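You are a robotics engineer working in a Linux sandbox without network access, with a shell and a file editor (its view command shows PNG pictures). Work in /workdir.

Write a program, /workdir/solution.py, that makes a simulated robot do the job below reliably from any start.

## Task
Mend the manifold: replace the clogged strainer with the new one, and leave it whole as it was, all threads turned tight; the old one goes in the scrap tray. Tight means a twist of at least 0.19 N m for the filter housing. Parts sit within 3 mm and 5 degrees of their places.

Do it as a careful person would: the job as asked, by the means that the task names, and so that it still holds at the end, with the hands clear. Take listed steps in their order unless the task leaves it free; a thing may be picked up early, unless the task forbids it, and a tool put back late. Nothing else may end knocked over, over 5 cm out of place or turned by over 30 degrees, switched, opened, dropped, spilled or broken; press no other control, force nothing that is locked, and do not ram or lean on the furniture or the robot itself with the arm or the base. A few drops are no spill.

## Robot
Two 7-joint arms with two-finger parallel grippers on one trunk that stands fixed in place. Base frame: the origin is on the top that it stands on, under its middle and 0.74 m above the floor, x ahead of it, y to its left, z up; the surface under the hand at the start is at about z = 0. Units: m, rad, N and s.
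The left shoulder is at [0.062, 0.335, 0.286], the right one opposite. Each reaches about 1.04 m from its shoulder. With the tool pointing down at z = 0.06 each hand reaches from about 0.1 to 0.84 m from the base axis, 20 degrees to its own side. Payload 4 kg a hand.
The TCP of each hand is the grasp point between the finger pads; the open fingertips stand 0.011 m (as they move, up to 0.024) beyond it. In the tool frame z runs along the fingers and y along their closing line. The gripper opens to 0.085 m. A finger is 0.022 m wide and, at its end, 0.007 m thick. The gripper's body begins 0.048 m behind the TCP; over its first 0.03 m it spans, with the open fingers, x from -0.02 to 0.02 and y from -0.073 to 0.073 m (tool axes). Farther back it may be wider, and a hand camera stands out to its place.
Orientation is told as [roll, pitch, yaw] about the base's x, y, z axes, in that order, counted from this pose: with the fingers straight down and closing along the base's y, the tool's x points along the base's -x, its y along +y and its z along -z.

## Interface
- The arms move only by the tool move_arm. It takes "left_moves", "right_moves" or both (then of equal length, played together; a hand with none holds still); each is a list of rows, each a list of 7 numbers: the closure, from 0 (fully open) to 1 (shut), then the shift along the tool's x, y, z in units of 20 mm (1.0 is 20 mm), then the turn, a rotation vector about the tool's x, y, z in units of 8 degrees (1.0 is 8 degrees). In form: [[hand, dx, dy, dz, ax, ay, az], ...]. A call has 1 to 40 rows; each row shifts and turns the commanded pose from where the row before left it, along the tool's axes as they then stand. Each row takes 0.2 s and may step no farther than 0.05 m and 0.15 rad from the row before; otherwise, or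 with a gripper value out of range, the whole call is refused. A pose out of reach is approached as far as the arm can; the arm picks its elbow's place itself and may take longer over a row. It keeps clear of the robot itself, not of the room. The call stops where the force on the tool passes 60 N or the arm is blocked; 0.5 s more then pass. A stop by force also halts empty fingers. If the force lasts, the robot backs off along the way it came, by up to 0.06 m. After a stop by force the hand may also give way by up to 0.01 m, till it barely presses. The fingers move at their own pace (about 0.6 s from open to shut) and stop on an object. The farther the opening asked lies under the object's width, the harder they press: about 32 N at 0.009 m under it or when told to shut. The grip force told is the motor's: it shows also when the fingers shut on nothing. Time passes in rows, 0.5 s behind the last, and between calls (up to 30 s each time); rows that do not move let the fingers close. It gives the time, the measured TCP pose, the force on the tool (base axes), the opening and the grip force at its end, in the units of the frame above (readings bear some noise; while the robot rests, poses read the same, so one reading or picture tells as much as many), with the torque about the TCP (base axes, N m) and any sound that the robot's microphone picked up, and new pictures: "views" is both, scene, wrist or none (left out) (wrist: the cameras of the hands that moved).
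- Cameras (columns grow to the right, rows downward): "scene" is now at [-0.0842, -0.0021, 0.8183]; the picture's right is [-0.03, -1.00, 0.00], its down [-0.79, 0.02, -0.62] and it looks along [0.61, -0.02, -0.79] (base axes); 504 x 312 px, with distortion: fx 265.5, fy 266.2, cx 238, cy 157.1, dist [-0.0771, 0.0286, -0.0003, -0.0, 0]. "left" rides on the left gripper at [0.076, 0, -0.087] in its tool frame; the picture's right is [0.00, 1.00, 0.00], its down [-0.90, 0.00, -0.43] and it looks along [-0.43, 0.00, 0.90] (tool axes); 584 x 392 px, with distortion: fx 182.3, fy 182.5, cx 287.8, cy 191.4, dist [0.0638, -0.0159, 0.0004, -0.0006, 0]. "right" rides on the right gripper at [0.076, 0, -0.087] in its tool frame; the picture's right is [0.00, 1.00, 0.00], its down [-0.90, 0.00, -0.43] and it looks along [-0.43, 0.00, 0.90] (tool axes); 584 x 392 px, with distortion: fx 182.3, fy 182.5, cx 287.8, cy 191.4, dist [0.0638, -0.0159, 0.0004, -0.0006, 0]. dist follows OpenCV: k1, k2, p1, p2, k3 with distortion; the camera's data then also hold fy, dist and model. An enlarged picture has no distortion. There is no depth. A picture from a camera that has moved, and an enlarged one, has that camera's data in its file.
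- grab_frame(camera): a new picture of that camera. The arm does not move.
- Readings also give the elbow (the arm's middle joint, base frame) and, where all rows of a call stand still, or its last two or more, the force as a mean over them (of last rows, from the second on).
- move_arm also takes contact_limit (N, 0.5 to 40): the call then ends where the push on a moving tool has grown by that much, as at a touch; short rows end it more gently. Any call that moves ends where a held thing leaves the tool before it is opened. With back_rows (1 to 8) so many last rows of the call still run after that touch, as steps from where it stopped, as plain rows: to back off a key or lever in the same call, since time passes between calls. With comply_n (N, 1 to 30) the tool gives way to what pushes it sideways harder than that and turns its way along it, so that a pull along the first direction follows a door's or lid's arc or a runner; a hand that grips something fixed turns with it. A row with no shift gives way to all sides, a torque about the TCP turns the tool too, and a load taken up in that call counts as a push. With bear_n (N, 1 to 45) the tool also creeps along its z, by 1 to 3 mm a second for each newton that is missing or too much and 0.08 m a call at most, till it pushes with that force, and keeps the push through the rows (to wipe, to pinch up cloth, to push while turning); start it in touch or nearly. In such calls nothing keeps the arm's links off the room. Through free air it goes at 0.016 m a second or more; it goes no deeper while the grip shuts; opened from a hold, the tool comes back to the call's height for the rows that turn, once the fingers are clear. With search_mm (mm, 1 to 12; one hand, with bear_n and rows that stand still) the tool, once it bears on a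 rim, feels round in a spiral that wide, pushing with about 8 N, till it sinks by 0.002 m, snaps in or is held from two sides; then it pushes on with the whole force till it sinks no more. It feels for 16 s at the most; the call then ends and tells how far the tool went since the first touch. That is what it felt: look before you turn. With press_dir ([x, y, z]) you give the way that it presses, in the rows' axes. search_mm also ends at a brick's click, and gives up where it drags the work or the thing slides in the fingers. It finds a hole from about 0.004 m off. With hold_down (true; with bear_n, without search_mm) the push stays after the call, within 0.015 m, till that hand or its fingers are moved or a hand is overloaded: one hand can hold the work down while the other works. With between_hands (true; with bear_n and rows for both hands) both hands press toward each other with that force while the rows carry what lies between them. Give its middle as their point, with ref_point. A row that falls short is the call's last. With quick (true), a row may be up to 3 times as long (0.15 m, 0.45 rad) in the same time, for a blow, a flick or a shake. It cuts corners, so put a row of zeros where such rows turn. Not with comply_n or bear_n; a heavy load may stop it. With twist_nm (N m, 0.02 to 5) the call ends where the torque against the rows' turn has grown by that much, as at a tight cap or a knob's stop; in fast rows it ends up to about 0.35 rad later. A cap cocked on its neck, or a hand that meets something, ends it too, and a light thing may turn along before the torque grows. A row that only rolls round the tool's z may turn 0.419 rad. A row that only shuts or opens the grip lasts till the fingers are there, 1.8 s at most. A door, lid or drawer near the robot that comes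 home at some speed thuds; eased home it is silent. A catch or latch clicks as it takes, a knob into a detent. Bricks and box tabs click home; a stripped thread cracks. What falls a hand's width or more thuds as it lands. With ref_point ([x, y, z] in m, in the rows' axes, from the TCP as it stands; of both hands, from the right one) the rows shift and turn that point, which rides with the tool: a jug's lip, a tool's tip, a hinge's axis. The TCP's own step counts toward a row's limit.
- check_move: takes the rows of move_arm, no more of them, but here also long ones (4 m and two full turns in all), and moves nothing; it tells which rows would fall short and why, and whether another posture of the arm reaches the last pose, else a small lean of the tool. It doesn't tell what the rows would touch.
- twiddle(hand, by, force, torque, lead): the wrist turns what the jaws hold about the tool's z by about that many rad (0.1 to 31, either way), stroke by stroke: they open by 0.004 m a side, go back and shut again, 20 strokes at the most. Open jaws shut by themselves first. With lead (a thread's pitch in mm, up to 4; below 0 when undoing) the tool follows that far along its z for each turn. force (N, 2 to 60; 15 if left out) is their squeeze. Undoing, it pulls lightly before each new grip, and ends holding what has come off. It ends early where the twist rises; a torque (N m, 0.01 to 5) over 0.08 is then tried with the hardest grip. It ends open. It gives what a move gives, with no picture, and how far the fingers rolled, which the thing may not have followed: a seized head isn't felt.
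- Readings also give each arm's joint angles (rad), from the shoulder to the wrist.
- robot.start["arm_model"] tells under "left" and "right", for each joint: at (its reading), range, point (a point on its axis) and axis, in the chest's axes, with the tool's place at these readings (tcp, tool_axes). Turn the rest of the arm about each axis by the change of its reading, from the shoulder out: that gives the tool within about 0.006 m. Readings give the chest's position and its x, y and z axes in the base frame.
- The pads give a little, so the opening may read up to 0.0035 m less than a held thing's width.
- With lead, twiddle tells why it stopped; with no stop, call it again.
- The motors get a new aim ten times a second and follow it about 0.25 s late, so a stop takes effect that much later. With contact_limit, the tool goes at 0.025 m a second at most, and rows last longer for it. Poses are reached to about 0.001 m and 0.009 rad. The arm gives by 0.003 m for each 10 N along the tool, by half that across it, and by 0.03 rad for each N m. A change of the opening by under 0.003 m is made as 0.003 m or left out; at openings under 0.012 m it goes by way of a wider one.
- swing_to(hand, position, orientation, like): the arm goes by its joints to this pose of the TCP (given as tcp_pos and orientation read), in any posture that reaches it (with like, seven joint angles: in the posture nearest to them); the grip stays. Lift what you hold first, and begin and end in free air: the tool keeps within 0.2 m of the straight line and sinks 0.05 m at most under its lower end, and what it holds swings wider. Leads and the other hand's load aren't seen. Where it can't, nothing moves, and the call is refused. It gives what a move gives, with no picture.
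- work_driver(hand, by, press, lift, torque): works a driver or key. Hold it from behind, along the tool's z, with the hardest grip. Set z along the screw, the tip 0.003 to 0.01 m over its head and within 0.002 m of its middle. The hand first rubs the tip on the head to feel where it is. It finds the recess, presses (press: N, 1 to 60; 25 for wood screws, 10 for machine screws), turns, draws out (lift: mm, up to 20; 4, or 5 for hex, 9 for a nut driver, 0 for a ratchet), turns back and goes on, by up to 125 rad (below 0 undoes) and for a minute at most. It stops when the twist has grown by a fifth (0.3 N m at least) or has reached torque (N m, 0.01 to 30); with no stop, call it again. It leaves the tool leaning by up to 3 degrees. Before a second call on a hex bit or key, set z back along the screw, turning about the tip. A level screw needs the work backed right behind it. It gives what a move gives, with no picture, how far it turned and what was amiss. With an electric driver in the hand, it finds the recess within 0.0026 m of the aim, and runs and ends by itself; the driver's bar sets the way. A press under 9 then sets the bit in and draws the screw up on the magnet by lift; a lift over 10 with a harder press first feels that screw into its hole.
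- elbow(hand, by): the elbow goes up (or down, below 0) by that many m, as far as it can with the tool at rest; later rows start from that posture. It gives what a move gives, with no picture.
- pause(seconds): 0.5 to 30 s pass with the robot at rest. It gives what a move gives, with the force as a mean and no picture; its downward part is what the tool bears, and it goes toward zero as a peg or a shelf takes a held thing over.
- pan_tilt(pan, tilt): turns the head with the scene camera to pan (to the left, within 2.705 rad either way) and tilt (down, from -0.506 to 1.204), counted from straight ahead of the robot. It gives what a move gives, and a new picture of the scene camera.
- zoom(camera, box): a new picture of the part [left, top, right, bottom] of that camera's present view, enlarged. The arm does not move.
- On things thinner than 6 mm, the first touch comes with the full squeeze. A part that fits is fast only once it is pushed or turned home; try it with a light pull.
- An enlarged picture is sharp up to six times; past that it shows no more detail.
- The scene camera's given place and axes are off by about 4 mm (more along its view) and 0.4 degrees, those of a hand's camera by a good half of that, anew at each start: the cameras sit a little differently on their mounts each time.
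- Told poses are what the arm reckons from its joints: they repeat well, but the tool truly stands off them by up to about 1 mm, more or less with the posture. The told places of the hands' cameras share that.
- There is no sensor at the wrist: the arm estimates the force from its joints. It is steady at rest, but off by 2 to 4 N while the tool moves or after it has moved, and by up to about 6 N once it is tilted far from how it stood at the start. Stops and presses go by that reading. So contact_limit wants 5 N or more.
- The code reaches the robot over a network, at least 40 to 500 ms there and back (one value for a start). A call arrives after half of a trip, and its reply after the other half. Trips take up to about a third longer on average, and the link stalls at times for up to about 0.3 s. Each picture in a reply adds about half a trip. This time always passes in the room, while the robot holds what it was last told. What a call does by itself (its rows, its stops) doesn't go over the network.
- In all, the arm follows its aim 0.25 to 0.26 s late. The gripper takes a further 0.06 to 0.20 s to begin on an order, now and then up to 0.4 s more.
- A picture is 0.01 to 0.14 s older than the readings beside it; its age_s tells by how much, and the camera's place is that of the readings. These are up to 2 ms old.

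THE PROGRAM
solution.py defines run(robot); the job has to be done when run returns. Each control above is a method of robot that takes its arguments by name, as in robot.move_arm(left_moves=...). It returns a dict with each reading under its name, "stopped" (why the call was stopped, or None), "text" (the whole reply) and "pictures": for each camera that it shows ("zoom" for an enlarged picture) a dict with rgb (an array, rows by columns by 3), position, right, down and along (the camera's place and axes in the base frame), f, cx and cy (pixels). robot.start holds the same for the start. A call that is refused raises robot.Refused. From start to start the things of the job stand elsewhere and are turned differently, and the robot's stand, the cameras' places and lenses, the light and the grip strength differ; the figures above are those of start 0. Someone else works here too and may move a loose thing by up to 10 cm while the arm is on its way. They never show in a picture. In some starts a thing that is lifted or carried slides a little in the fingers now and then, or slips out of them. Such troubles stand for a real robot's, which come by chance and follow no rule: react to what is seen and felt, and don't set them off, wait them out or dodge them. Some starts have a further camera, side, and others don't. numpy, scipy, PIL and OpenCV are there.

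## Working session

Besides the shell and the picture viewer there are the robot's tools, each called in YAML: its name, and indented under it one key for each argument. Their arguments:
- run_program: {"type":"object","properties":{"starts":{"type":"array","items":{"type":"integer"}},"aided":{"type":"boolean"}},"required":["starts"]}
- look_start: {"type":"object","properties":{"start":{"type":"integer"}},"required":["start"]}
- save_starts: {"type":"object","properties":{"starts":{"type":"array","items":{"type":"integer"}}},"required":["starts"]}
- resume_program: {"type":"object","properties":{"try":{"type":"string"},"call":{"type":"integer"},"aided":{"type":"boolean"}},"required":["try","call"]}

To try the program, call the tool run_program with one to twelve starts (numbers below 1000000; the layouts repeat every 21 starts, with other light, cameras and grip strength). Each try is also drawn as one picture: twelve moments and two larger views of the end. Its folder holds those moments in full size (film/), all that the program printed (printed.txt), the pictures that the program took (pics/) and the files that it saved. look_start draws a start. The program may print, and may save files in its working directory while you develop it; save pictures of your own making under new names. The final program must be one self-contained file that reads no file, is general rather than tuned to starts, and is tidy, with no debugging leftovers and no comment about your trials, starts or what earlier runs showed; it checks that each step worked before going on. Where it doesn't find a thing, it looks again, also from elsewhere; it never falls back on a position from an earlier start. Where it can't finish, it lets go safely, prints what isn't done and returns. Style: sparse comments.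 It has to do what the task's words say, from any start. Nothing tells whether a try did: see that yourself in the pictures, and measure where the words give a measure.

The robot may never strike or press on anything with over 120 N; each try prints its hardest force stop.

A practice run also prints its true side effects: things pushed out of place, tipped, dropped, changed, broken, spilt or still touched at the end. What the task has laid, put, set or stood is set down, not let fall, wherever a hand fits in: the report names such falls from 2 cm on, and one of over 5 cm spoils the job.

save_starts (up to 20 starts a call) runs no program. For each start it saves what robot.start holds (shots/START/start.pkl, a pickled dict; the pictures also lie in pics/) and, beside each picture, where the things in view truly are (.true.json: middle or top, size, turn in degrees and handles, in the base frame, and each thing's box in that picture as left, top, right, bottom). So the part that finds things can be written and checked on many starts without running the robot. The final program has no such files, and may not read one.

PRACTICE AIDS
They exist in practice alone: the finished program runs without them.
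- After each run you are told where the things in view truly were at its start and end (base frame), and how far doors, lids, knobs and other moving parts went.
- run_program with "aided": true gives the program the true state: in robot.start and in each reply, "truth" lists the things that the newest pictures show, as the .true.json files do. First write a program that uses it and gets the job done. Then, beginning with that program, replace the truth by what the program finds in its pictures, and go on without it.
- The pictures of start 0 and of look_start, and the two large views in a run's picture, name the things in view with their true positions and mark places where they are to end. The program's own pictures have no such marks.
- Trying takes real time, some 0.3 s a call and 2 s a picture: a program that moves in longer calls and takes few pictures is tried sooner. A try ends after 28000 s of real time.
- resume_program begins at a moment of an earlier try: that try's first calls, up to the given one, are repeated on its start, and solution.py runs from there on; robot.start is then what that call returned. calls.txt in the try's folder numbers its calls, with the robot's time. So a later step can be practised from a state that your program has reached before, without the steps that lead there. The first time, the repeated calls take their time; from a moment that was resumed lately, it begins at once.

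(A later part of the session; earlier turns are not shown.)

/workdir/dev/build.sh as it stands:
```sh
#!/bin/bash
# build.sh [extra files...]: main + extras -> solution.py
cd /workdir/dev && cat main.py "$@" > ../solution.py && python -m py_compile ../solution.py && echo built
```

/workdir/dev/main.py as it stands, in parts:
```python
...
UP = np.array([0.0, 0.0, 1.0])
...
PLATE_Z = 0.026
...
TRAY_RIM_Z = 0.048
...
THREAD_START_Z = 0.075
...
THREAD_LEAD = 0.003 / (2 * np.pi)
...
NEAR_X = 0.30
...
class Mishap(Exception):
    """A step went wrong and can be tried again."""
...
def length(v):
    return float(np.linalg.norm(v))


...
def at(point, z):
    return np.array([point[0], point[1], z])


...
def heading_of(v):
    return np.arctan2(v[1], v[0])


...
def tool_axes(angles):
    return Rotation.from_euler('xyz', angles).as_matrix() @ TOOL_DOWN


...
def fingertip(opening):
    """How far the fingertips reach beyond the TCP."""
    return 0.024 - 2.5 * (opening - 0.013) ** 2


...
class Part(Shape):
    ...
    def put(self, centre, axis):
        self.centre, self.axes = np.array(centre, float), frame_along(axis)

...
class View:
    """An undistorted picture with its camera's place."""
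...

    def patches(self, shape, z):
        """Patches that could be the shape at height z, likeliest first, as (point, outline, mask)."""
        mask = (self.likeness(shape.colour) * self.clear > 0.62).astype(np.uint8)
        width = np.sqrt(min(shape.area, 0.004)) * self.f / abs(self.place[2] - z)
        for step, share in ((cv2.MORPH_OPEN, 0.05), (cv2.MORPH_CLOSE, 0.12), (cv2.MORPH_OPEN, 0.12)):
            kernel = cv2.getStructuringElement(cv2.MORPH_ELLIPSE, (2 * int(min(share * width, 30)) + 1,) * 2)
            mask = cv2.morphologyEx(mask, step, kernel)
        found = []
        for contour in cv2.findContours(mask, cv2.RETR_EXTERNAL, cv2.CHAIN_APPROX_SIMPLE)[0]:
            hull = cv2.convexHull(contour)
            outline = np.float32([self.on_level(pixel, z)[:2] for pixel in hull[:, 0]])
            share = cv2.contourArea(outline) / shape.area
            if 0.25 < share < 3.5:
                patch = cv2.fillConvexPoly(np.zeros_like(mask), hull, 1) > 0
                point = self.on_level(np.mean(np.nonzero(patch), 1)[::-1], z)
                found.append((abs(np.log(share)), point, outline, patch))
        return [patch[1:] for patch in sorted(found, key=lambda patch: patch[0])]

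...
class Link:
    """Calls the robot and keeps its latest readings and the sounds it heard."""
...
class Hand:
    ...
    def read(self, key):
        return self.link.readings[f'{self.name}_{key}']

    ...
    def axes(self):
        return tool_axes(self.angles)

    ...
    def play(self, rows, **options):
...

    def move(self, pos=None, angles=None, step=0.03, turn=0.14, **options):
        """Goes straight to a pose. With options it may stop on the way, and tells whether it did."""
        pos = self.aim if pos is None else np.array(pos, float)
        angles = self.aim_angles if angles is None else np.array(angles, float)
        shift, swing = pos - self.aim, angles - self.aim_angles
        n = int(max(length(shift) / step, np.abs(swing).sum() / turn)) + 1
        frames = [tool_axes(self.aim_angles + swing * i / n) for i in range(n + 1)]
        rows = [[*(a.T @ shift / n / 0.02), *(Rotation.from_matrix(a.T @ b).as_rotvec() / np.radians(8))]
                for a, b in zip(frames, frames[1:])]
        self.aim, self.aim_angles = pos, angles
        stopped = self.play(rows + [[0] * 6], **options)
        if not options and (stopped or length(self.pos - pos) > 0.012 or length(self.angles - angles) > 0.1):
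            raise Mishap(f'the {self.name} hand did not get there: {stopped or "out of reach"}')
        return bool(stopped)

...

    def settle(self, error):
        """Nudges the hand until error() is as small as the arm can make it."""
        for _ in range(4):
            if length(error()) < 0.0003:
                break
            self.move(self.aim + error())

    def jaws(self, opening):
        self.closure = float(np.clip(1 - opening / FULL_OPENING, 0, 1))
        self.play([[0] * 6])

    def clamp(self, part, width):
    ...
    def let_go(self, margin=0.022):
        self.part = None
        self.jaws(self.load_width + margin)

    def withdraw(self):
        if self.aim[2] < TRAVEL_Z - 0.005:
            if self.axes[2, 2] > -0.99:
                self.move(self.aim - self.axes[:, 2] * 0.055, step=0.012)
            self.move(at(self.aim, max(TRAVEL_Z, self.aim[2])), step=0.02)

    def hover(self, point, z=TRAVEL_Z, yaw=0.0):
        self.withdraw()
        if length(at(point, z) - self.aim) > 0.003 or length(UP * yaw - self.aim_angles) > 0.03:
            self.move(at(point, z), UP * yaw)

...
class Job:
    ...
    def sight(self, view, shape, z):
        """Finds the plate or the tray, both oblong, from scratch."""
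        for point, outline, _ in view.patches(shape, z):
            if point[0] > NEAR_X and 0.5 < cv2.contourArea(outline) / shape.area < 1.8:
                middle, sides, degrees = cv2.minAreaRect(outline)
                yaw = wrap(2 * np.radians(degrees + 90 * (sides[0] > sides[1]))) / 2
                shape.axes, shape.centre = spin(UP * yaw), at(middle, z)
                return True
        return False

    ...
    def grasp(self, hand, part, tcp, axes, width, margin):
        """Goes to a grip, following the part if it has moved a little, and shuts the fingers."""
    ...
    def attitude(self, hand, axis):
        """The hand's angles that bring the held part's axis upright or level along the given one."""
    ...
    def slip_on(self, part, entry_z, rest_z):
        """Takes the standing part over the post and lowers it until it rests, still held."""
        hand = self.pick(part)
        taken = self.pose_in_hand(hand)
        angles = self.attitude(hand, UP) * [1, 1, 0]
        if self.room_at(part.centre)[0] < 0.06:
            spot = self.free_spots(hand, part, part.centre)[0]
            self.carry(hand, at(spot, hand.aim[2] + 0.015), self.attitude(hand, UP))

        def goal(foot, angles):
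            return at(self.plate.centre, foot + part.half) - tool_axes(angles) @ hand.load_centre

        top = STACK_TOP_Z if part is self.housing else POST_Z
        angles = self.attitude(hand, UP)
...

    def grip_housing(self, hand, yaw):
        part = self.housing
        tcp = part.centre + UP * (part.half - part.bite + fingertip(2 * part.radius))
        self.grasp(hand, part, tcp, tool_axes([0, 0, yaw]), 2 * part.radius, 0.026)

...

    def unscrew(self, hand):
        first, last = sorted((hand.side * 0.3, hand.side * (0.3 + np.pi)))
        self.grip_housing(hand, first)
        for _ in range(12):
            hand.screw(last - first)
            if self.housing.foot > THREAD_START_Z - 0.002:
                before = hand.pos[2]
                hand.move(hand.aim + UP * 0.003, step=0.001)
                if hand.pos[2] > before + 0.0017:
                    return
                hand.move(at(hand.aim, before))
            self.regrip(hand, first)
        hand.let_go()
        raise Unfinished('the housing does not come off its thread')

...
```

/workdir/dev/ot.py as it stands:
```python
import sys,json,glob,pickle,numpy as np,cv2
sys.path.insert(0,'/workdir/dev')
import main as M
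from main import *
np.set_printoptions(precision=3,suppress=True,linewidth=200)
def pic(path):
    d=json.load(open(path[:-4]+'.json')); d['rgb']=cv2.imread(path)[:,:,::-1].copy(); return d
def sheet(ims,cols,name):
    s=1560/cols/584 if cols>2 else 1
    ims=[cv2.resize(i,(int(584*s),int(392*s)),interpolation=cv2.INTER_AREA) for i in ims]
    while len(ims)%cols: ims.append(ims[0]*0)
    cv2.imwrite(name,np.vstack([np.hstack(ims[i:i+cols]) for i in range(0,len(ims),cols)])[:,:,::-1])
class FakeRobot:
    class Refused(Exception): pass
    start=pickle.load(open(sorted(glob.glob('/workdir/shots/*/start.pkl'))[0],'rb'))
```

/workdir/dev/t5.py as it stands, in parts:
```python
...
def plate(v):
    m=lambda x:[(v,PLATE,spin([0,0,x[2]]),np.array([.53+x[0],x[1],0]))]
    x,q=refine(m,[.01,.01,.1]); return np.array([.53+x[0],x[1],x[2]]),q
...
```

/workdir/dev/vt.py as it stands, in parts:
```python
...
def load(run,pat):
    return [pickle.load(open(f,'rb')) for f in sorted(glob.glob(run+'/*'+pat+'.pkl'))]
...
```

View /workdir/m0.png

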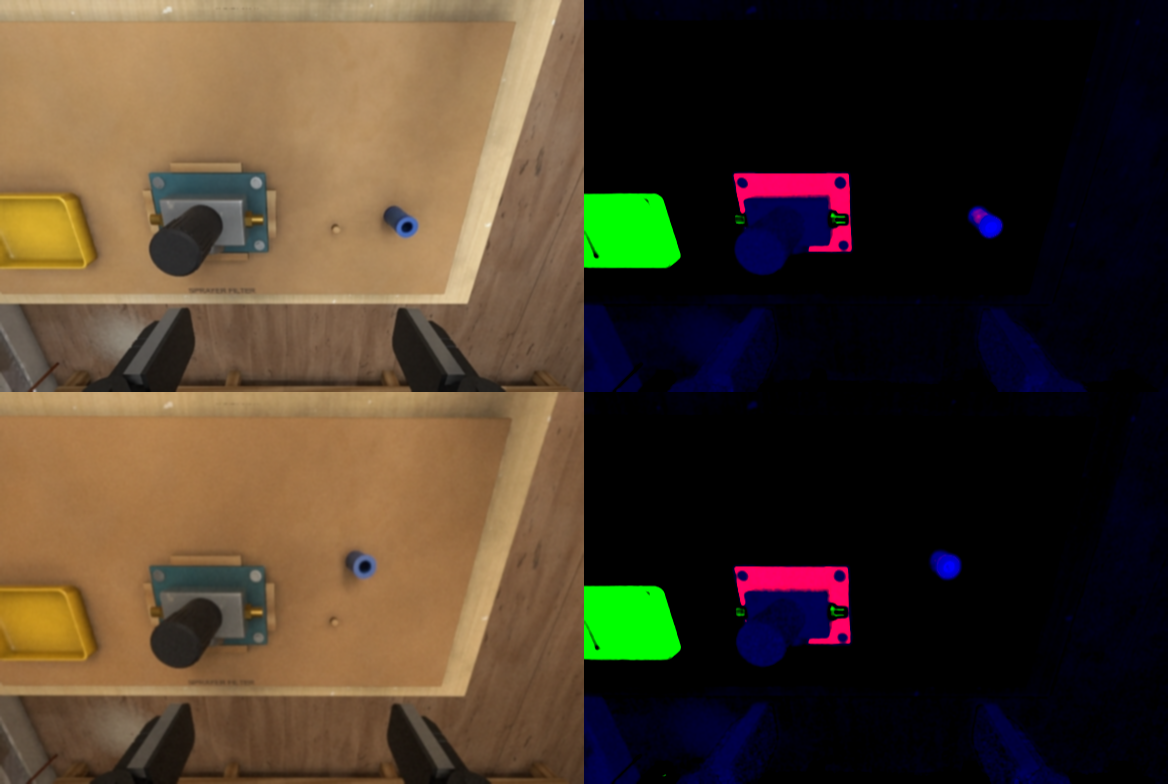

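```bash
cd /workdir/dev; python - <<'E'
s=open('main.py').read()
s=s.replace('''    def patches(self, shape, z):
''','''    def patches(self, shape, z, sieves=(0.05, 0.12, 0.12)):
''')
s=s.replace('''for step, share in ((cv2.MORPH_OPEN, 0.05), (cv2.MORPH_CLOSE, 0.12), (cv2.MORPH_OPEN, 0.12)):''','''for step, share in zip((cv2.MORPH_OPEN, cv2.MORPH_CLOSE, cv2.MORPH_OPEN), sieves):''')
s=s.replace('''in view.patches(shape, z):
            if point[0] > NEAR_X''','''in view.patches(shape, z, (0.025, 0.25)):
            if point[0] > NEAR_X''')
s=s.replace('''        angles = self.attitude(hand, UP) * [1, 1, 0]
''','')
open('main.py','w').write(s)
E
cat > u1.py <<'E'
from ot import *
J=Job(FakeRobot())
ps=[pic(f) for f in glob.glob('/workdir/runs/012_*/pics/0*_zoom.png')]
ps+=[pickle.load(open(f,'rb'))['pic'] for f in sorted(glob.glob('/workdir/runs/010_*/*_overz.pkl'))]
for p in ps:
    v=View(p,None,np.zeros(6))
    o=''
    for sh,z in((J.plate,PLATE_Z),(J.tray,TRAY_RIM_Z)):
        r=J.sight(v,sh,z); o+=' %s %s'%(sh.name, (sh.centre,round(np.degrees(heading_of(sh.axes[:,0])))) if r else None)
    print(v.place,o)
E
python u1.py; ./build.sh debug.py
```

```text
[0.525 0.271 0.406]  manifold (array([0.528, 0.004, 0.026]), 0) scrap tray None
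[0.524 0.04  0.405]  manifold None scrap tray (array([ 0.549, -0.235,  0.048]), -1)
[0.364 0.27  0.406]  manifold (array([0.527, 0.004, 0.026]), 0) scrap tray None
[0.424 0.11  0.405]  manifold (array([0.528, 0.001, 0.026]), 0) scrap tray (array([ 0.545, -0.224,  0.048]), 0)
[0.525 0.27  0.406]  manifold (array([0.532, 0.003, 0.026]), 0) scrap tray None
[0.524 0.04  0.406]  manifold None scrap tray (array([ 0.552, -0.236,  0.048]), 0)
[0.365 0.27  0.405]  manifold (array([0.529, 0.002, 0.026]), 0) scrap tray None
[0.425 0.11  0.406]  manifold (array([0.53 , 0.   , 0.026]), 0) scrap tray (array([ 0.548, -0.225,  0.048]), 0)
[0.424 0.1   0.406]  manifold (array([ 0.527, -0.001,  0.026]), 0) scrap tray (array([ 0.546, -0.216,  0.048]), 0)
[ 0.425 -0.1    0.406]  manifold (array([0.532, 0.004, 0.026]), 0) scrap tray (array([ 0.551, -0.235,  0.048]), 0)
[0.424 0.1   0.406]  manifold (array([0.526, 0.001, 0.026]), 0) scrap tray (array([ 0.545, -0.215,  0.048]), 0)
[ 0.424 -0.1    0.407]  manifold (array([ 0.528, -0.003,  0.026]), 0) scrap tray (array([ 0.546, -0.239,  0.048]), 0)
[0.423 0.101 0.406]  manifold (array([ 0.527, -0.   ,  0.026]), 0) scrap tray (array([ 0.546, -0.217,  0.048]), 0)
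[ 0.423 -0.101  0.407]  manifold (array([ 0.528, -0.001,  0.026]), 0) scrap tray (array([ 0.546, -0.239,  0.048]), 0)
[0.424 0.101 0.406]  manifold (array([ 0.529, -0.   ,  0.026]), -1) scrap tray (array([ 0.546, -0.216,  0.048]), 0)
[ 0.425 -0.1    0.406]  manifold (array([ 0.527, -0.002,  0.026]), 1) scrap tray (array([ 0.545, -0.237,  0.048]), 0)
[0.424 0.1   0.405]  manifold (array([0.529, 0.003, 0.026]), -1) scrap tray (array([ 0.546, -0.213,  0.048]), 0)
[ 0.424 -0.099  0.407]  manifold (array([ 0.528, -0.002,  0.026]), 0) scrap tray (array([ 0.547, -0.238,  0.048]), 0)
[0.424 0.1   0.405]  manifold (array([ 0.526, -0.   ,  0.026]), 0) scrap tray (array([ 0.544, -0.216,  0.048]), 0)
[ 0.425 -0.1    0.406]  manifold (array([ 0.529, -0.002,  0.026]), 0) scrap tray (array([ 0.547, -0.238,  0.048]), 0)
[0.423 0.099 0.406]  manifold (array([0.528, 0.004, 0.026]), 0) scrap tray (array([ 0.545, -0.214,  0.048]), 0)
[ 0.424 -0.099  0.407]  manifold (array([0.526, 0.002, 0.026]), 0) scrap tray (array([ 0.544, -0.236,  0.048]), 0)
[0.424 0.1   0.406]  manifold (array([0.527, 0.002, 0.026]), 0) scrap tray (array([ 0.544, -0.214,  0.048]), 0)
[ 0.426 -0.099  0.407]  manifold (array([ 0.528, -0.002,  0.026]), 0) scrap tray (array([ 0.546, -0.238,  0.048]), 0)
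built
```

```bash
cd /workdir/dev; python - <<'E'
s=open('main.py').read()
s=s.replace('''        for point, outline, _ in view.patches(shape, z, (0.025, 0.25)):
            if point[0] > NEAR_X and 0.5 < cv2.contourArea(outline) / shape.area < 1.8:
''','''        for point, outline, mask in view.patches(shape, z, (0.025, 0.25)):
            whole = mask[1:-1, 1:-1].sum() == mask.sum()
            if whole and point[0] > NEAR_X and 0.5 < cv2.contourArea(outline) / shape.area < 1.8:
''')
open('main.py','w').write(s)
E
python u1.py | cut -c1-150 | head -12; ./build.sh debug.py
```

```text
[0.525 0.271 0.406]  manifold None scrap tray None
[0.524 0.04  0.405]  manifold None scrap tray None
[0.364 0.27  0.406]  manifold (array([0.527, 0.004, 0.026]), 0) scrap tray None
[0.424 0.11  0.405]  manifold (array([0.528, 0.001, 0.026]), 0) scrap tray None
[0.525 0.27  0.406]  manifold None scrap tray None
[0.524 0.04  0.406]  manifold None scrap tray None
[0.365 0.27  0.405]  manifold (array([0.529, 0.002, 0.026]), 0) scrap tray None
[0.425 0.11  0.406]  manifold (array([0.53 , 0.   , 0.026]), 0) scrap tray None
[0.424 0.1   0.406]  manifold (array([ 0.527, -0.001,  0.026]), 0) scrap tray None
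[ 0.425 -0.1    0.406]  manifold (array([0.532, 0.004, 0.026]), 0) scrap tray (array([ 0.551, -0.235,  0.048]), 0)
[0.424 0.1   0.406]  manifold (array([0.526, 0.001, 0.026]), 0) scrap tray None
[ 0.424 -0.1    0.407]  manifold (array([ 0.528, -0.003,  0.026]), 0) scrap tray (array([ 0.546, -0.239,  0.048]), 0)
built
```

run_program:
  starts: [2,4]
  aided: true

```text
start 2: the program ran to its end; ended at 512 s after 312 calls; force stops 0; side effects: none; picture: runs/013_start2/film.png
truly, at the start (base frame, m): new strainer middle [0.532, 0.249, 0.046], turned 96.0 degrees; filter housing middle [0.53, 0.0, 0.114], turned 90.0 degrees; manifold scrap top [0.55, -0.24, 0.022], turned 90.0 degrees; leaflet middle [0.178, -0.016, 0.133], turned 87.0 degrees; sprayer manifold middle [0.53, 0.0, 0.082], turned 90.0 degrees; sprayer filter board middle [0.49, 0.0, 0.016], turned 90.0 degrees; scrap tray middle [0.55, -0.24, 0.033], turned 90.0 degrees
truly, at the end (base frame, m): new strainer middle [0.531, 0.001, 0.108], turned 96.0 degrees; filter retainer middle [0.531, 0.001, 0.144], turned 87.0 degrees; filter housing middle [0.401, -0.092, 0.066], turned -95.0 degrees; clogged strainer middle [0.551, -0.24, 0.05], turned 90.0 degrees; manifold scrap top [0.55, -0.24, 0.022], turned 90.0 degrees; scrap tray middle [0.55, -0.24, 0.033], turned 90.0 degrees; sprayer manifold middle [0.531, 0.001, 0.082], turned 90.0 degrees; sprayer filter board middle [0.49, 0.0, 0.016], turned 90.0 degrees
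| err [1.2 0.2 0. ] tilt 0
 336.3 track_manifold: [530.1   2.7  26. ] q=0.66 #32
 336.3 pose_in_hand: [-0.1  0.8 18.7 -0.2] model [ 0.3  0.  17.8] q=1.02 #33 | err [ 0.6  1.  -0.3] tilt 0
 338.7 feel: False pos [531.    2.4 175.5] foot 149.7 F=[2.1, 0.2, 1.3] snd=pop
 344.3 feel: True pos [530.7   2.5 170.5] foot 144.7 F=[0.0, 0.9, 1.8] snd=pop
 347.4 play: SEARCH time: 347.4
left_tcp_pos: [0.4702, 0.3094, 0.3016]
left_orientation: [0.007, 0.002, -0.001]
left_ft_force: [1.1, -0.2, -1.6]
left_mean force: [1.08, -0.17, -1.61]
left_wrist_torque: [0.14, -0.06, -0.01]
left_gripper_width: 0.0476
left_gripper_force: 0.0
left_joint angles: [-0.175, 0.276, -0.298, 1.5 [530.4   1.5 162.4]
 348.8 feel: True pos [530.5   1.5 162.4] foot 136.5 F=[0.3, -1.8, 0.6] snd=pop
trying again: the right hand did not get there: out of reach
 367.2 confirm: True retainer c=[530.4   1.9 143. ] ax=[0.0, 0.0, 1.0] q=1.00 #34 | err [ 0.4  1.9 -1. ] tilt 0
trying again: the right hand did not get there: out of reach
 383.3 confirm: True retainer c=[530.7   1.7 143. ] ax=[0.0, 0.0, 1.0] q=0.99 #35 | err [ 0.7  0.7 -1. ] tilt 0
trying again: the right hand did not get there: out of reach
 399.6 confirm: True retainer c=[530.8   1.8 143. ] ax=[0.0, 0.0, 1.0] q=1.00 #36 | err [ 0.8  0.8 -1. ] tilt 0
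trying again: the right hand did not get there: out of reach
 415.7 confirm: True retainer c=[530.7   1.7 143. ] ax=[0.0, 0.0, 1.0] q=1.00 #37 | err [ 0.7  0.7 -1. ] tilt 0
trying again: the right hand did not get there: out of reach
 431.7 confirm: True retainer c=[531.    1.9 143. ] ax=[0.0, 0.0, 1.0] q=1.00 #38 | err [ 0.   0.9 -1. ] tilt 0
trying again: the right hand did not get there: out of reach
 447.8 confirm: True retainer c=[530.9   1.9 143. ] ax=[0.0, 0.0, 1.0] q=1.00 #39 | err [-0.1  0.9 -1. ] tilt 0
trying again: the right hand did not get there: out of reach
 464.1 confirm: True retainer c=[531.1   2.  143. ] ax=[0.0, 0.0, 1.0] q=1.00 #40 | err [ 0.1  1.  -1. ] tilt 0
trying again: the right hand did not get there: out of reach
 480.2 confirm: True retainer c=[530.9   2.1 143. ] ax=[0.0, 0.0, 1.0] q=1.00 #41 | err [-0.1  1.1 -1. ] tilt 0
trying again: the right hand did not get there: out of reach
 496.3 confirm: True retainer c=[530.9   2.1 143. ] ax=[0.0, 0.0, 1.0] q=1.00 #42 | err [-0.1  1.1 -1. ] tilt 0
trying again: the right hand did not get there: out of reach
could not press the retainer home: it kept going wrong
not done: press the retainer home; screw the housing tight

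start 4: the program ran to its end; ended at 514 s after 309 calls; force stops 0; side effects: none; picture: runs/013_start4/film.png
truly, at the start (base frame, m): new strainer middle [0.515, 0.207, 0.046], turned -92.0 degrees; filter housing middle [0.53, 0.0, 0.114], turned 90.0 degrees; manifold scrap top [0.55, -0.24, 0.022], turned 90.0 degrees; scrap tray middle [0.55, -0.24, 0.033], turned 90.0 degrees; sprayer manifold middle [0.53, 0.0, 0.082], turned 90.0 degrees; sprayer filter board middle [0.49, 0.0, 0.016], turned 90.0 degrees; leaflet middle [0.188, 0.006, 0.133], turned 86.0 degrees
truly, at the end (base frame, m): new strainer middle [0.53, 0.0, 0.108], turned -92.0 degrees; filter retainer middle [0.53, 0.0, 0.144], turned 88.0 degrees; filter housing middle [0.389, -0.06, 0.066], turned -96.0 degrees; clogged strainer middle [0.55, -0.241, 0.05], turned 105.0 degrees; manifold scrap top [0.55, -0.24, 0.022], turned 90.0 degrees; scrap tray middle [0.55, -0.24, 0.033], turned 90.0 degrees; sprayer manifold middle [0.53, 0.0, 0.082], turned 90.0 degrees; sprayer filter board middle [0.49, 0.0, 0.016], turned 90.0 degrees
0.8 -0.1  0. ] tilt 0
 335.6 track_manifold: [530.7   1.   26. ] q=0.75 #32
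 335.6 pose_in_hand: [-0.4 -0.1 16.8 -2.7] model [-0.5 -0.  17.1] q=1.04 #33 | err [ 0.5  0.1 -0.6] tilt 0
 338.2 feel: False pos [531.7   1.  172.5] foot 148.8 F=[-1.8, -1.1, -0.7] snd=pop
 339.9 feel: True pos [532.    0.6 168.3] foot 144.6 F=[-0.8, -1.2, 0.0] snd=pop
 346.3 play: SEARCH time: 346.3
left_tcp_pos: [0.4695, 0.311, 0.2998]
left_orientation: [0.0, 0.0, -0.002]
left_ft_force: [1.2, -0.2, 1.2]
left_mean force: [1.16, 0.01, 1.25]
left_wrist_torque: [0.19, 0.14, -0.09]
left_gripper_width: 0.0479
left_gripper_force: 0.2
left_joint angles: [-0.093, 0.265, -0.178, 1.578, 0.047 [530.   -0.8 161.6]
 347.6 feel: True pos [530.1  -0.8 161.6] foot 137.7 F=[0.2, -0.7, 0.3] snd=pop
trying again: the right hand did not get there: out of reach
 367.6 confirm: True retainer c=[530.6   0.3 143. ] ax=[0.0, 0.0, 1.0] q=1.00 #34 | err [ 0.6  0.3 -1. ] tilt 0
trying again: the right hand did not get there: out of reach
 383.8 confirm: True retainer c=[530.7   0.  143. ] ax=[0.0, 0.0, 1.0] q=0.99 #35 | err [ 0.7  0.  -1. ] tilt 0
trying again: the right hand did not get there: out of reach
 399.9 confirm: True retainer c=[530.8   0.4 143. ] ax=[0.0, 0.0, 1.0] q=0.99 #36 | err [ 0.8  0.4 -1. ] tilt 0
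trying again: the right hand did not get there: out of reach
 416.1 confirm: True retainer c=[530.9   0.4 143. ] ax=[0.0, 0.0, 1.0] q=1.00 #37 | err [ 0.9  0.4 -1. ] tilt 0
trying again: the right hand did not get there: out of reach
 432.4 confirm: True retainer c=[531.    0.4 143. ] ax=[0.0, 0.0, 1.0] q=0.99 #38 | err [ 1.   0.4 -1. ] tilt 0
trying again: the right hand did not get there: out of reach
 448.6 confirm: True retainer c=[531.    0.4 143. ] ax=[0.0, 0.0, 1.0] q=0.99 #39 | err [ 1.   0.4 -1. ] tilt 0
trying again: the right hand did not get there: out of reach
 464.9 confirm: True retainer c=[531.1   0.5 143. ] ax=[0.0, 0.0, 1.0] q=0.99 #40 | err [ 1.1  0.5 -1. ] tilt 0
trying again: the right hand did not get there: out of reach
 481.1 confirm: True retainer c=[531.3   0.5 143. ] ax=[0.0, 0.0, 1.0] q=1.00 #41 | err [ 1.3  0.5 -1. ] tilt 0
trying again: the right hand did not get there: out of reach
 497.4 confirm: True retainer c=[531.    0.7 143. ] ax=[0.0, 0.0, 1.0] q=0.99 #42 | err [ 1.   0.7 -1. ] tilt 0
trying again: the right hand did not get there: out of reach
could not press the retainer home: it kept going wrong
not done: press the retainer home; screw the housing tight
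```

```bash
cd /workdir; head -n 135 runs/013_start2/printed.txt | cut -c1-190 | grep -v '^left_\|^right_'; grep -n "" runs/013_start2/calls.txt | sed -n 205,235p | cut -c1-220
```

```text
   4.3 sight: True manifold c=[528.4   0.7  26. ] ax=[0.0, 0.0, 1.0] yaw -0
  17.1 calibrate: True left t=[-0.2  1.4  1.9] r=[ 0.1 -0.  -0.6] plate=[530.4   0.3  26. ] q=0.78 #4
  25.0 sight: True manifold c=[529.9  -1.7  26. ] ax=[0.0, 0.0, 1.0] yaw -1
  37.4 calibrate: True right t=[ 2.9 -0.5  3.7] r=[-0.   0.7 -0.7] plate=[529.9   1.3  26. ] q=0.81 #8
  43.1 sight: True scrap tray c=[ 545.9 -236.2   48. ] ax=[0.0, 0.0, 1.0] yaw -0
  52.1 study: True new strainer c=[533.6 249.4  45.5] ax=[0.0, -0.0, 1.0] guess [541.7 261.   30.8] q=0.95 #10 | err [ 1.6  0.4 -0.5] tilt 0
done: find the parts
  60.1 study: True housing c=[530.4   1.6 114. ] ax=[0.0, -0.0, 1.0] guess [529.9   1.3 114. ] q=0.88 #12 | err [0.4 1.6 0. ] tilt 0
  69.0 confirm: True housing c=[529.7   1.3 114. ] ax=[0.0, 0.0, 1.0] q=0.89 #13 | err [-0.3  1.3  0. ] tilt 0
  79.5 clamp: right w=47.6 gf=34 load=[ 0.3 -0.  27.2] F=[1.2, 0.0, 0.7]
  84.9 screw: False 3.14 yaw -0.30 pos [530.3   0.7 143. ] F=[1.1, -0.8, -2.4] Tz=-0.01
  97.0 clamp: right w=47.3 gf=33 load=[ 0.  -0.  27.5] F=[0.4, -0.3, 1.6]
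 103.1 screw: False 3.14 yaw -0.30 pos [529.7   1.  144.8] F=[0.6, -0.1, -3.9] Tz=0.01
 116.1 clamp: right w=47.3 gf=34 load=[-0.3 -0.  29.3] F=[-0.3, -0.2, 2.4]
 121.5 screw: False 3.14 yaw -0.30 pos [529.7   1.  148.2] F=[-1.8, -1.3, -0.4] Tz=-0.10
 133.4 clamp: right w=47.3 gf=34 load=[ 0.4 -0.  29. ] F=[0.1, 0.3, -0.1]
 139.5 screw: False 3.14 yaw -0.30 pos [529.8   0.7 149.5] F=[-0.2, 1.8, -3.4] Tz=0.00
 149.3 clamp: right w=47.3 gf=34 load=[-0.2 -0.  30.3] F=[-0.5, -2.1, 2.1]
 154.7 screw: False 3.14 yaw -0.30 pos [529.2   1.1 152.4] F=[-0.8, -0.2, -1.2] Tz=-0.02
 167.1 clamp: right w=47.3 gf=34 load=[-0.9 -0.  33.4] F=[-1.8, -2.1, 0.1]
 172.4 screw: False 3.14 yaw -0.29 pos [528.8   1.1 157. ] F=[-3.9, 2.7, -1.5] Tz=-0.09
 187.7 clamp: right w=47.3 gf=34 load=[-1. -0. 37.] F=[-0.9, -2.0, -0.8]
 193.1 screw: False 3.14 yaw -0.31 pos [530.    1.8 162.1] F=[-3.5, 0.2, -3.0] Tz=-0.16
 196.4 feel: False pos [530.5   1.9 177.7] foot 92.7 F=[-0.8, 0.3, -4.6] snd=
 206.0 feel: True pos [399.8 -90.7 103.8] foot 18.7 F=[0.6, -0.2, -2.1] snd=
 209.1 confirm: True housing c=[400.6 -90.5  66. ] ax=[0.0, 0.0, 1.0] q=1.00 #14 | err [-0.4  1.5  0. ] tilt 0
done: take off the housing
 211.2 confirm: True retainer c=[531.    1.4 143. ] ax=[0.0, 0.0, 1.0] q=0.99 #15 | err [ 1.   1.4 -1. ] tilt 0
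 211.2 best_grip: tcp [531.    1.4 161.2] ang [0. 0. 0.] w 24 m 26
 214.7 confirm: True retainer c=[530.6   1.7 143. ] ax=[0.0, 0.0, 1.0] q=0.99 #16 | err [ 0.6  1.7 -1. ] tilt 0
 223.3 clamp: right w=24.1 gf=34 load=[-0.6  0.  17.2] F=[2.0, -2.5, -0.2]
 225.0 feel: False pos [530.4   2.4 172.3] foot 147.1 F=[-0.3, 0.2, -0.4] snd=pop
 234.7 feel: True pos [ 418.6 -220.6   42.8] foot 17.6 F=[-0.6, -1.0, -1.4] snd=pop
 238.2 confirm: True retainer c=[ 419.4 -219.8   26. ] ax=[0.0, 0.0, 1.0] q=0.99 #17 | err [1.4 1.2 0. ] tilt 0
done: take off the retainer
 240.9 confirm: True clogged strainer c=[529.7   1.8 107.5] ax=[0.0, 0.0, 1.0] q=0.90 #18 | err [-0.3  0.8 -0.5] tilt 0
 240.9 best_grip: tcp [529.7   1.8 133.6] ang [0. 0. 0.] w 26 m 26
 244.4 confirm: True clogged strainer c=[530.3   1.9 107.5] ax=[0.0, 0.0, 1.0] q=0.88 #19 | err [ 0.3  0.9 -0.5] tilt 0
 251.2 clamp: right w=26.1 gf=34 load=[-0.4  0.  25.4] F=[1.7, 1.0, 0.8]
 252.9 feel: False pos [530.2   2.1 145.2] foot 92.3 F=[2.3, 0.3, -1.0] snd=pop
 258.3 sight: True scrap tray c=[ 550.2 -239.8   48. ] ax=[0.0, 0.0, 1.0] yaw -0
 264.6 feel: True pos [ 550.5 -239.4   74.8] foot 21.8 F=[0.1, 0.5, 0.6] snd=pop
 267.9 confirm: True clogged strainer c=[ 551.4 -238.3   49.5] ax=[0.0, 0.0, 1.0] q=0.76 #20 | err [ 1.4  1.7 -0.5] tilt 0
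done: put the clogged strainer in the tray
 273.3 study: True new strainer c=[533.4 249.5  45.5] ax=[0.0, -0.0, 1.0] guess [533.6 249.4  30.8] q=0.93 #22 | err [ 1.4  0.5 -0.5] tilt 0
 273.3 best_grip: tcp [533.4 249.5  71.6] ang [0. 0. 0.] w 26 m 26
 278.7 confirm: True new strainer c=[532.5 249.4  45.5] ax=[0.0, 0.0, 1.0] q=0.97 #23 | err [ 0.5  0.4 -0.5] tilt 0
 286.0 clamp: left w=25.5 gf=33 load=[ 0.1  0.  25.5] F=[1.7, -0.6, -2.0]
 286.0 pose_in_hand: [-0.7  0.3 27.3  0.2] model [ 0.1  0.  25.5] q=0.98 #24 | err [ 0.5 -0.6 -0.5] tilt 0
 296.7 track_manifold: [530.6   1.5  26. ] q=0.66 #25
 296.7 pose_in_hand: [-1.   0.7 27.6  0.6] model [ 0.1  0.  25.5] q=1.02 #26 | err [-0. -1. -0.] tilt 0
 299.1 feel: False pos [530.9   1.5 203. ] foot 150.0 F=[1.6, -0.1, -1.5] snd=pop
 307.4 feel: True pos [530.6   0.6 133.1] foot 80.1 F=[2.6, -1.1, -0.2] snd=pop
 311.3 confirm: True new strainer c=[531.1   1.  106.7] ax=[0.0, 0.0, 1.0] q=1.00 #27 | err [ 1.1  0.  -1.3] tilt 0
done: fit the new strainer
 318.3 study: True retainer c=[ 419.6 -219.7   26. ] ax=[-0.0, -0.0, 1.0] guess [ 419.4 -219.8   30. ] q=0.99 #29 | err [1.6 1.3 0. ] tilt 0
 318.3 best_grip: tcp [ 419.6 -219.7   44.2] ang [0. 0. 0.] w 24 m 26
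 323.9 confirm: True retainer c=[ 419.2 -219.8   26. ] ax=[0.0, 0.0, 1.0] q=1.00 #30 | err [1.2 1.2 0. ] tilt 0
 329.5 clamp: right w=24.1 gf=34 load=[ 0.3  0.  17.8] F=[0.0, 2.2, 0.9]
 329.5 pose_in_hand: [-0.2  1.2 19.2 -0.2] model [ 0.3  0.  17.8] q=0.99 #31 | err [1.2 0.2 0. ] tilt 0
 336.3 track_manifold: [530.1   2.7  26. ] q=0.66 #32
 336.3 pose_in_hand: [-0.1  0.8 18.7 -0.2] model [ 0.3  0.  17.8] q=1.02 #33 | err [ 0.6  1.  -0.3] tilt 0
 338.7 feel: False pos [531.    2.4 175.5] foot 149.7 F=[2.1, 0.2, 1.3] snd=pop
 344.3 feel: True pos [530.7   2.5 170.5] foot 144.7 F=[0.0, 0.9, 1.8] snd=pop
 347.4 play: SEARCH time: 347.4
 348.8 feel: True pos [530.5   1.5 162.4] foot 136.5 F=[0.3, -1.8, 0.6] snd=pop
trying again: the right hand did not get there: out of reach
 367.2 confirm: True retainer c=[530.4   1.9 143. ] ax=[0.0, 0.0, 1.0] q=1.00 #34 | err [ 0.4  1.9 -1. ] tilt 0
trying again: the right hand did not get there: out of reach
 383.3 confirm: True retainer c=[530.7   1.7 143. ] ax=[0.0, 0.0, 1.0] q=0.99 #35 | err [ 0.7  0.7 -1. ] tilt 0
trying again: the right hand did not get there: out of reach
 399.6 confirm: True retainer c=[530.8   1.8 143. ] ax=[0.0, 0.0, 1.0] q=1.00 #36 | err [ 0.8  0.8 -1. ] tilt 0
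trying again: the right hand did not get there: out of reach
 415.7 confirm: True retainer c=[530.7   1.7 143. ] ax=[0.0, 0.0, 1.0] q=1.00 #37 | err [ 0.7  0.7 -1. ] tilt 0
trying again: the right hand did not get there: out of reach
 431.7 confirm: True retainer c=[531.    1.9 143. ] ax=[0.0, 0.0, 1.0] q=1.00 #38 | err [ 0.   0.9 -1. ] tilt 0
trying again: the right hand did not get there: out of reach
 447.8 confirm: True retainer c=[530.9   1.9 143. ] ax=[0.0, 0.0, 1.0] q=1.00 #39 | err [-0.1  0.9 -1. ] tilt 0
trying again: the right hand did not get there: out of reach
 464.1 confirm: True retainer c=[531.1   2.  143. ] ax=[0.0, 0.0, 1.0] q=1.00 #40 | err [ 0.1  1.  -1. ] tilt 0
trying again: the right hand did not get there: out of reach
 480.2 confirm: True retainer c=[530.9   2.1 143. ] ax=[0.0, 0.0, 1.0] q=1.00 #41 | err [-0.1  1.1 -1. ] tilt 0
trying again: the right hand did not get there: out of reach
 496.3 confirm: True retainer c=[530.9   2.1 143. ] ax=[0.0, 0.0, 1.0] q=1.00 #42 | err [-0.1  1.1 -1. ] tilt 0
trying again: the right hand did not get there: out of reach
could not press the retainer home: it kept going wrong
not done: press the retainer home; screw the housing tight
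205:205 338.7 s move_arm
206:206 339.7 s move_arm
207:207 340.7 s move_arm
208:208 341.7 s move_arm
209:209 342.7 s move_arm
210:210 344.3 s move_arm
211:211 347.4 s move_arm
212:212 348.8 s move_arm
213:213 349.9 s move_arm
214:214 351.3 s move_arm
215:215 352.5 s move_arm
216:216 354.1 s move_arm
217:217 359.7 s move_arm
218:218 361.1 s move_arm
219:219 362.0 s move_arm
220:220 363.2 s move_arm
221:221 364.1 s move_arm
222:222 366.2 s pause
223:223 367.2 s move_arm
224:224 367.3 s zoom
225:225 368.3 s move_arm
226:226 369.5 s move_arm
227:227 371.1 s move_arm
228:228 376.7 s move_arm
229:229 378.1 s move_arm
230:230 379.3 s move_arm
231:231 380.2 s move_arm
232:232 382.3 s pause
233:233 383.3 s move_arm
234:234 383.4 s zoom
235:235 384.5 s move_arm
```

```bash
cd /workdir; cat dev/lib1.py | head -120; grep -n -i "retainer\|press" dev/aided2.py | head -30; cat runs/013_start2/calls.txt | head -5
```

```text
import numpy as np, cv2, pickle
from scipy.spatial.transform import Rotation as Rot
R0 = np.diag([-1.0, 1.0, -1.0])
def rot(rpy): return Rot.from_euler('xyz', rpy).as_matrix() @ R0
def wrap(a): return (a+np.pi)%(2*np.pi)-np.pi
MID = {'left':2.4,'right':-2.4}
class Bot:
    def __init__(s, robot):
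        s.r = robot; s.last = dict(robot.start); s.last2 = robot.start; s.grip = {'left':0.0,'right':0.0}; s.n=0
    def call(s, name, **kw):
        s.last2 = getattr(s.r, name)(**kw)
        if 'left_tcp_pos' in s.last2 or 'right_tcp_pos' in s.last2:
            s.last.update(s.last2)
        return s.last2
    def pose(s, h):
        return np.array(s.last[h+'_tcp_pos']), rot(s.last[h+'_orientation'])
    def yaw(s,h):
        y = s.last[h+'_orientation'][2]; q = s.last[h+'_joint angles'][6]
        g = MID[h]-q if h=='left' else MID[h]+q
        return g+wrap(y-g)
    def rows(s, h, p, yaw, step=0.03, turn=0.12, grip=None, rp=(0,0)):
        p0, Ra = s.pose(h)
        e0 = np.array([*s.last[h+'_orientation'][:2], s.yaw(h)])
        e1 = np.array([*rp, e0[2] if yaw is None else yaw])
        p = p0 if p is None else np.array(p,float)
        n = max(1, int(np.ceil(max(np.linalg.norm(p-p0)/step, np.linalg.norm(e1-e0)/turn))))
        g = s.grip[h] if grip is None else grip
        s.grip[h] = g
        out = []
        for i in range(n):
            Ri = rot(e0+(e1-e0)*i/n); Rj = rot(e0+(e1-e0)*(i+1)/n)
            d = Ri.T @ (p-p0)/n
            out.append([g, *(d/0.02), *(Rot.from_matrix(Ri.T@Rj).as_rotvec()/np.radians(8))])
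        return [[float(x) for x in r] for r in out]
    def go(s, h, p=None, yaw=None, step=0.03, turn=0.13, grip=None, rp=(0,0), rest=2, **kw):
        rows = s.rows(h, p, yaw, step, turn, grip, rp)
        rows += [[s.grip[h],0,0,0,0,0,0]]*rest
        for i in range(0, len(rows), 40):
            r = s.call('move_arm', **{h+'_moves': rows[i:i+40]}, **kw)
            if r['stopped']: print('STOP', r['stopped']); break
        return r
    def jaws(s,h,g):
        s.grip[h]=g
        return s.call('move_arm', **{h+'_moves':[[g,0,0,0,0,0,0]]})
    def show(s, h, tag=''):
        L = s.last
        print(tag, 't=%.1f'%L['time'], h, L[h+'_tcp_pos'], L[h+'_orientation'], 'F', L[h+'_ft_force'], 'T', L[h+'_wrist_torque'], 'w', L[h+'_gripper_width'], 'gf', L[h+'_gripper_force'], 'q', L[h+'_joint angles'], {k:v for k,v in s.last2.items() if not k.startswith(('left_','right_','chest','head','stopped in')) and 'allow' not in k and k not in('text','time','truth','pictures','arm_model') and v is not None})
    def save(s, name, pic):
        cv2.imwrite(name+'.png', pic['rgb'][:,:,::-1])
        pickle.dump({'pic':pic,'truth':s.last2.get('truth'),'state':{k:v for k,v in s.last.items() if k!='pictures'}}, open(name+'.pkl','wb'))
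    def frame(s, cam, name):
        p = s.call('grab_frame', camera=cam)['pictures'][cam]; s.save(name, p); return p
    def zoom(s, cam, box, name):
        p = s.call('zoom', camera=cam, box=[int(b) for b in box])['pictures']['zoom']; s.save(name, p); return p
def project(c, P):
    P = np.atleast_2d(P) - c['position']
    x = P@c['right']/(P@c['along']); y = P@c['down']/(P@c['along'])
    if c.get('dist') is not None:
        k1,k2,p1,p2,k3 = c['dist']; r2=x*x+y*y; k=1+k1*r2+k2*r2**2+k3*r2**3
        x,y = x*k+2*p1*x*y+p2*(r2+2*x*x), y*k+p1*(r2+2*y*y)+2*p2*x*y
    return np.c_[c['cx']+c['f']*x, c['cy']+c.get('fy',c['f'])*y]
def truth(b, *keys):
    for t in b.last2.get('truth',[]):
        if any(k in t['name'] for k in keys): print('      ', t['name'], t.get('centre'), 'yaw', t['yaw'], 'tilt', t.get('tilt'), t.get('foot_top_z'))
def zoomat(b, cam, P, w, name):
    p = b.call('grab_frame', camera=cam)['pictures'][cam]
    uv = project(p,[P])[0]
    H,W = p['rgb'].shape[:2]
    uv = np.clip(uv,[w,w*.67],[W-w,H-w*.67])
    return b.zoom(cam,[uv[0]-w,uv[1]-w*.67,uv[0]+w,uv[1]+w*.67],name)
1:KEYS=('retainer','clogged','sprayer man','housing','new','tray')
82:        pick(b,R,'retainer',0.01,0.4); lift(b,R,0.025,0.004); inhand(b,R,'retainer')
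83:        setdown(b,R,[0.42,-0.08],0.0445,0.19,0.4,'retainer')
99:        pick(b,R,'retainer',0.01,0.4); lift(b,R,0.14); inhand(b,R,'retainer')
101:        cgo(b,R,[X,Y,0.18],0); inhand(b,R,'retainer')
104:            mv(b,R,[row(1,0.001),row(1),row(1)]); b.show(R,'press')
106:        inhand(b,R,'retainer')
1 2.4 s move_arm
2 4.3 s move_arm
3 4.4 s zoom
4 6.3 s move_arm
5 6.4 s zoom
```

```bash
cd /workdir/dev; python - <<'E'
s=open('main.py').read()
old=s[s.index("    def move(self, pos=None, angles=None, step=0.03"):s.index("    def settle(self, error):")]
new='''    def glide(self, pos, angles, step=0.03, turn=0.14, **options):
        """Heads straight for a pose and tells whether it was stopped."""
        shift, swing = pos - self.aim, angles - self.aim_angles
        n = int(max(length(shift) / step, np.abs(swing).sum() / turn)) + 1
        frames = [tool_axes(self.aim_angles + swing * i / n) for i in range(n + 1)]
        rows = [[*(a.T @ shift / n / 0.02), *(Rotation.from_matrix(a.T @ b).as_rotvec() / np.radians(8))]
                for a, b in zip(frames, frames[1:])]
        self.aim, self.aim_angles = pos, angles
        return bool(self.play(rows + [[0] * 6], **options))

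    def move(self, pos=None, angles=None, step=0.03, turn=0.14):
        pos = self.aim if pos is None else np.array(pos, float)
        angles = self.aim_angles if angles is None else np.array(angles, float)
        for slack in (0.003, 0.01):
            if self.glide(pos, angles, step, turn):
                break
            if length(self.pos - pos) < slack and length(self.angles - angles) < 10 * slack:
                return
        raise Mishap(f'the {self.name} hand did not get to its place')

    def feel(self, pos, force=6, step=0.003):
        return self.glide(pos, self.aim_angles, step, contact_limit=force)

    def screw(self, angle, turn=0.14, **options):
        return self.glide(self.aim + UP * THREAD_LEAD * angle, self.aim_angles + UP * angle, turn=turn, **options)

    def tug(self, rise=0.003):
        """Pulls lightly and tells whether the held part came along; if not, it slackens again."""
        before = self.pos[2]
        self.glide(self.aim + UP * rise, self.aim_angles, 0.001)
        if self.pos[2] > before + 0.55 * rise:
            return True
        self.glide(self.aim - UP * rise, self.aim_angles, 0.001)
        return False

'''
s=s.replace(old,new)
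s=s.replace('''            if self.housing.foot > THREAD_START_Z - 0.002:
                before = hand.pos[2]
                hand.move(hand.aim + UP * 0.003, step=0.001)
                if hand.pos[2] > before + 0.0017:
                    return
                hand.move(at(hand.aim, before))
''','''            if self.housing.foot > THREAD_START_Z - 0.002 and hand.tug():
                return
''')
old=s[s.index("    def grip_housing(self, hand, yaw):"):s.index("    def unscrew(self, hand):")]
new='''    def housing_grip(self):
        part = self.housing
        return part.centre + UP * (part.half - part.bite + fingertip(2 * part.radius))

    def grip_housing(self, hand, yaw):
        self.grasp(hand, self.housing, self.housing_grip(), tool_axes([0, 0, yaw]), 2 * self.housing.radius, 0.026)

    def regrip(self, hand, yaw):
        """Lets go of the housing, winds the wrist to a yaw and takes hold again."""
        part = self.housing
        hand.let_go()
        part.put(at(self.plate.centre, part.centre[2]), UP)
        tcp = self.housing_grip()
        hand.move(tcp, UP * yaw, turn=0.14)
        hand.settle(lambda: tcp - hand.pos)
        hand.clamp(part, 2 * part.radius)

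'''
s=s.replace(old,new)
open('main.py','w').write(s)
E
cat > x1.py <<'E'

def run(robot):
    rs=dict(robot.start); rs['pictures']=dict(robot.grab_frame(camera='left')['pictures'],**robot.grab_frame(camera='right')['pictures'])
    link=Link(robot); link.readings.update(rs)
    h=Hand(link,'right')
    def show(t): print(t,link.readings['time'],h.pos*1000,h.aim*1000,h.read('ft_force'),repr(link.sounds),link.readings['stopped'],h.opening)
    def tr():
        print([ (t['name'],t['centre']) for t in robot.grab_frame(camera='right')['truth'] if 'retainer' in t['name']])
    show('s'); h.closure=0.4
    top=np.array([0.5305,0.001,0.151+fingertip(0)])
    h.hover(top); tr(); h.jaws(0); h.move(top+UP*0.008); show('over')
    r=h.feel(top-UP*0.006,6,0.002); show('touch %s'%r)
    for f in (10,20,30,38):
        h.play([[0]*6]*8,bear_n=f); show('bear %d'%f); print(link.readings['text'][-300:])
    h.glide(h.aim+UP*0.03,h.aim_angles,0.01); show('up')
    h.withdraw(); show('wd'); h.jaws(0.06); tr()
E
./build.sh x1.py
```

```text
built
```

resume_program:
  try: "013_start2"
  call: 213
  aided: true

```text
start 2: the program ran to its end; ended at 369 s after 15 calls; force stops 0; side effects: none; picture: runs/014_start2/film.png
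truly, at the start (base frame, m): new strainer middle [0.532, 0.249, 0.046], turned 96.0 degrees; filter housing middle [0.53, 0.0, 0.114], turned 90.0 degrees; manifold scrap top [0.55, -0.24, 0.022], turned 90.0 degrees; leaflet middle [0.178, -0.016, 0.133], turned 87.0 degrees; sprayer manifold middle [0.53, 0.0, 0.082], turned 90.0 degrees; sprayer filter board middle [0.49, 0.0, 0.016], turned 90.0 degrees; scrap tray middle [0.55, -0.24, 0.033], turned 90.0 degrees
truly, at the end (base frame, m): new strainer middle [0.53, 0.001, 0.108], turned 96.0 degrees; filter retainer middle [0.53, 0.001, 0.144], turned 90.0 degrees; filter housing middle [0.401, -0.092, 0.066], turned -95.0 degrees; clogged strainer middle [0.55, -0.24, 0.05], turned 90.0 degrees; manifold scrap top [0.55, -0.24, 0.022], turned 90.0 degrees; sprayer manifold middle [0.53, 0.001, 0.082], turned 90.0 degrees; sprayer filter board middle [0.49, 0.0, 0.016], turned 90.0 degrees; scrap tray middle [0.55, -0.24, 0.033], turned 90.0 degrees; leaflet middle [0.178, -0.016, 0.133], turned 87.0 degrees
s 349.9 [530.5   1.4 162.4] [530.5   1.4 162.4] [0.4, -1.0, -0.3] '' None 0.0461
[('filter retainer', [0.53, 0.001, 0.145])]
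over 354.1 [530.9   1.3 182.6] [530.5      1.     182.5775] [-1.9, 1.0, 1.4] '' None 0.0
touch True 356.1 [530.7   1.3 177.7] [530.7   1.3 177.7] [1.7, 1.8, 0.4] '' stopped in row 7 (right hand): the force on the tool changed by as much as was asked; the commanded pose now lies on the row's line, as far along as the tool got 0.0
bear 10 358.3 [530.9   1.4 177.5] [530.7   1.3 177.7] [-0.5, -0.2, 9.1] '' None 0.0
ngles: [0.384, 0.78, -0.464, 1.196, 0.34, 1.232, 2.297]
right_elbow: [0.335, -0.2261, 0.5869]
right joints allow a turn about the tool's z of: [6.109, -1.047]
chest position: [-0.0001, -0.0, 0.2857]
chest axes: [[1.0, 0.0, 0.0002], [0.0, 1.0, 0.0], [-0.0002, 0.0, 1.0]]
head pan, tilt: [0.031, 0.883]
bear 20 360.5 [530.9   1.4 176.4] [530.7   1.3 177.7] [-4.4, -3.8, 20.7] 'snap' None 0.0
, 0.78, -0.464, 1.201, 0.342, 1.227, 2.297]
right_elbow: [0.335, -0.2261, 0.5869]
right joints allow a turn about the tool's z of: [6.109, -1.047]
chest position: [-0.0002, -0.0, 0.2857]
chest axes: [[1.0, 0.0, 0.0004], [0.0, 1.0, 0.0], [-0.0004, 0.0, 1.0]]
head pan, tilt: [0.031, 0.883]
heard: snap
bear 30 362.6 [531.    1.6 176.3] [530.7   1.3 177.7] [-6.7, -5.8, 29.8] 'snap' None 0.0
gles: [0.382, 0.78, -0.464, 1.203, 0.342, 1.225, 2.295]
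right_elbow: [0.335, -0.2261, 0.5869]
right joints allow a turn about the tool's z of: [6.109, -1.047]
chest position: [-0.0002, -0.0, 0.2857]
chest axes: [[1.0, 0.0, 0.0005], [0.0, 1.0, 0.0], [-0.0005, 0.0, 1.0]]
head pan, tilt: [0.031, 0.883]
bear 38 364.8 [531.    1.9 176.2] [531.    1.9 176.2] [-9.0, -6.7, 38.7] 'snap' None 0.0
 angles: [0.38, 0.778, -0.466, 1.204, 0.342, 1.22, 2.295]
right_elbow: [0.335, -0.227, 0.587]
right joints allow a turn about the tool's z of: [6.109, -1.047]
chest position: [-0.0003, -0.0, 0.2857]
chest axes: [[1.0, 0.0, 0.0007], [0.0, 1.0, 0.0], [-0.0007, 0.0, 1.0]]
head pan, tilt: [0.031, 0.883]
up 366.4 [530.6   1.5 181.6] [530.6   1.5 181.6] [0.9, 1.2, -0.2] 'snap' None 0.0
wd 367.6 [530.9   1.6 219.6] [530.6   1.5 220. ] [-0.2, 1.1, -0.4] 'snap' None 0.0
[('filter retainer', [0.53, 0.001, 0.144])]
```

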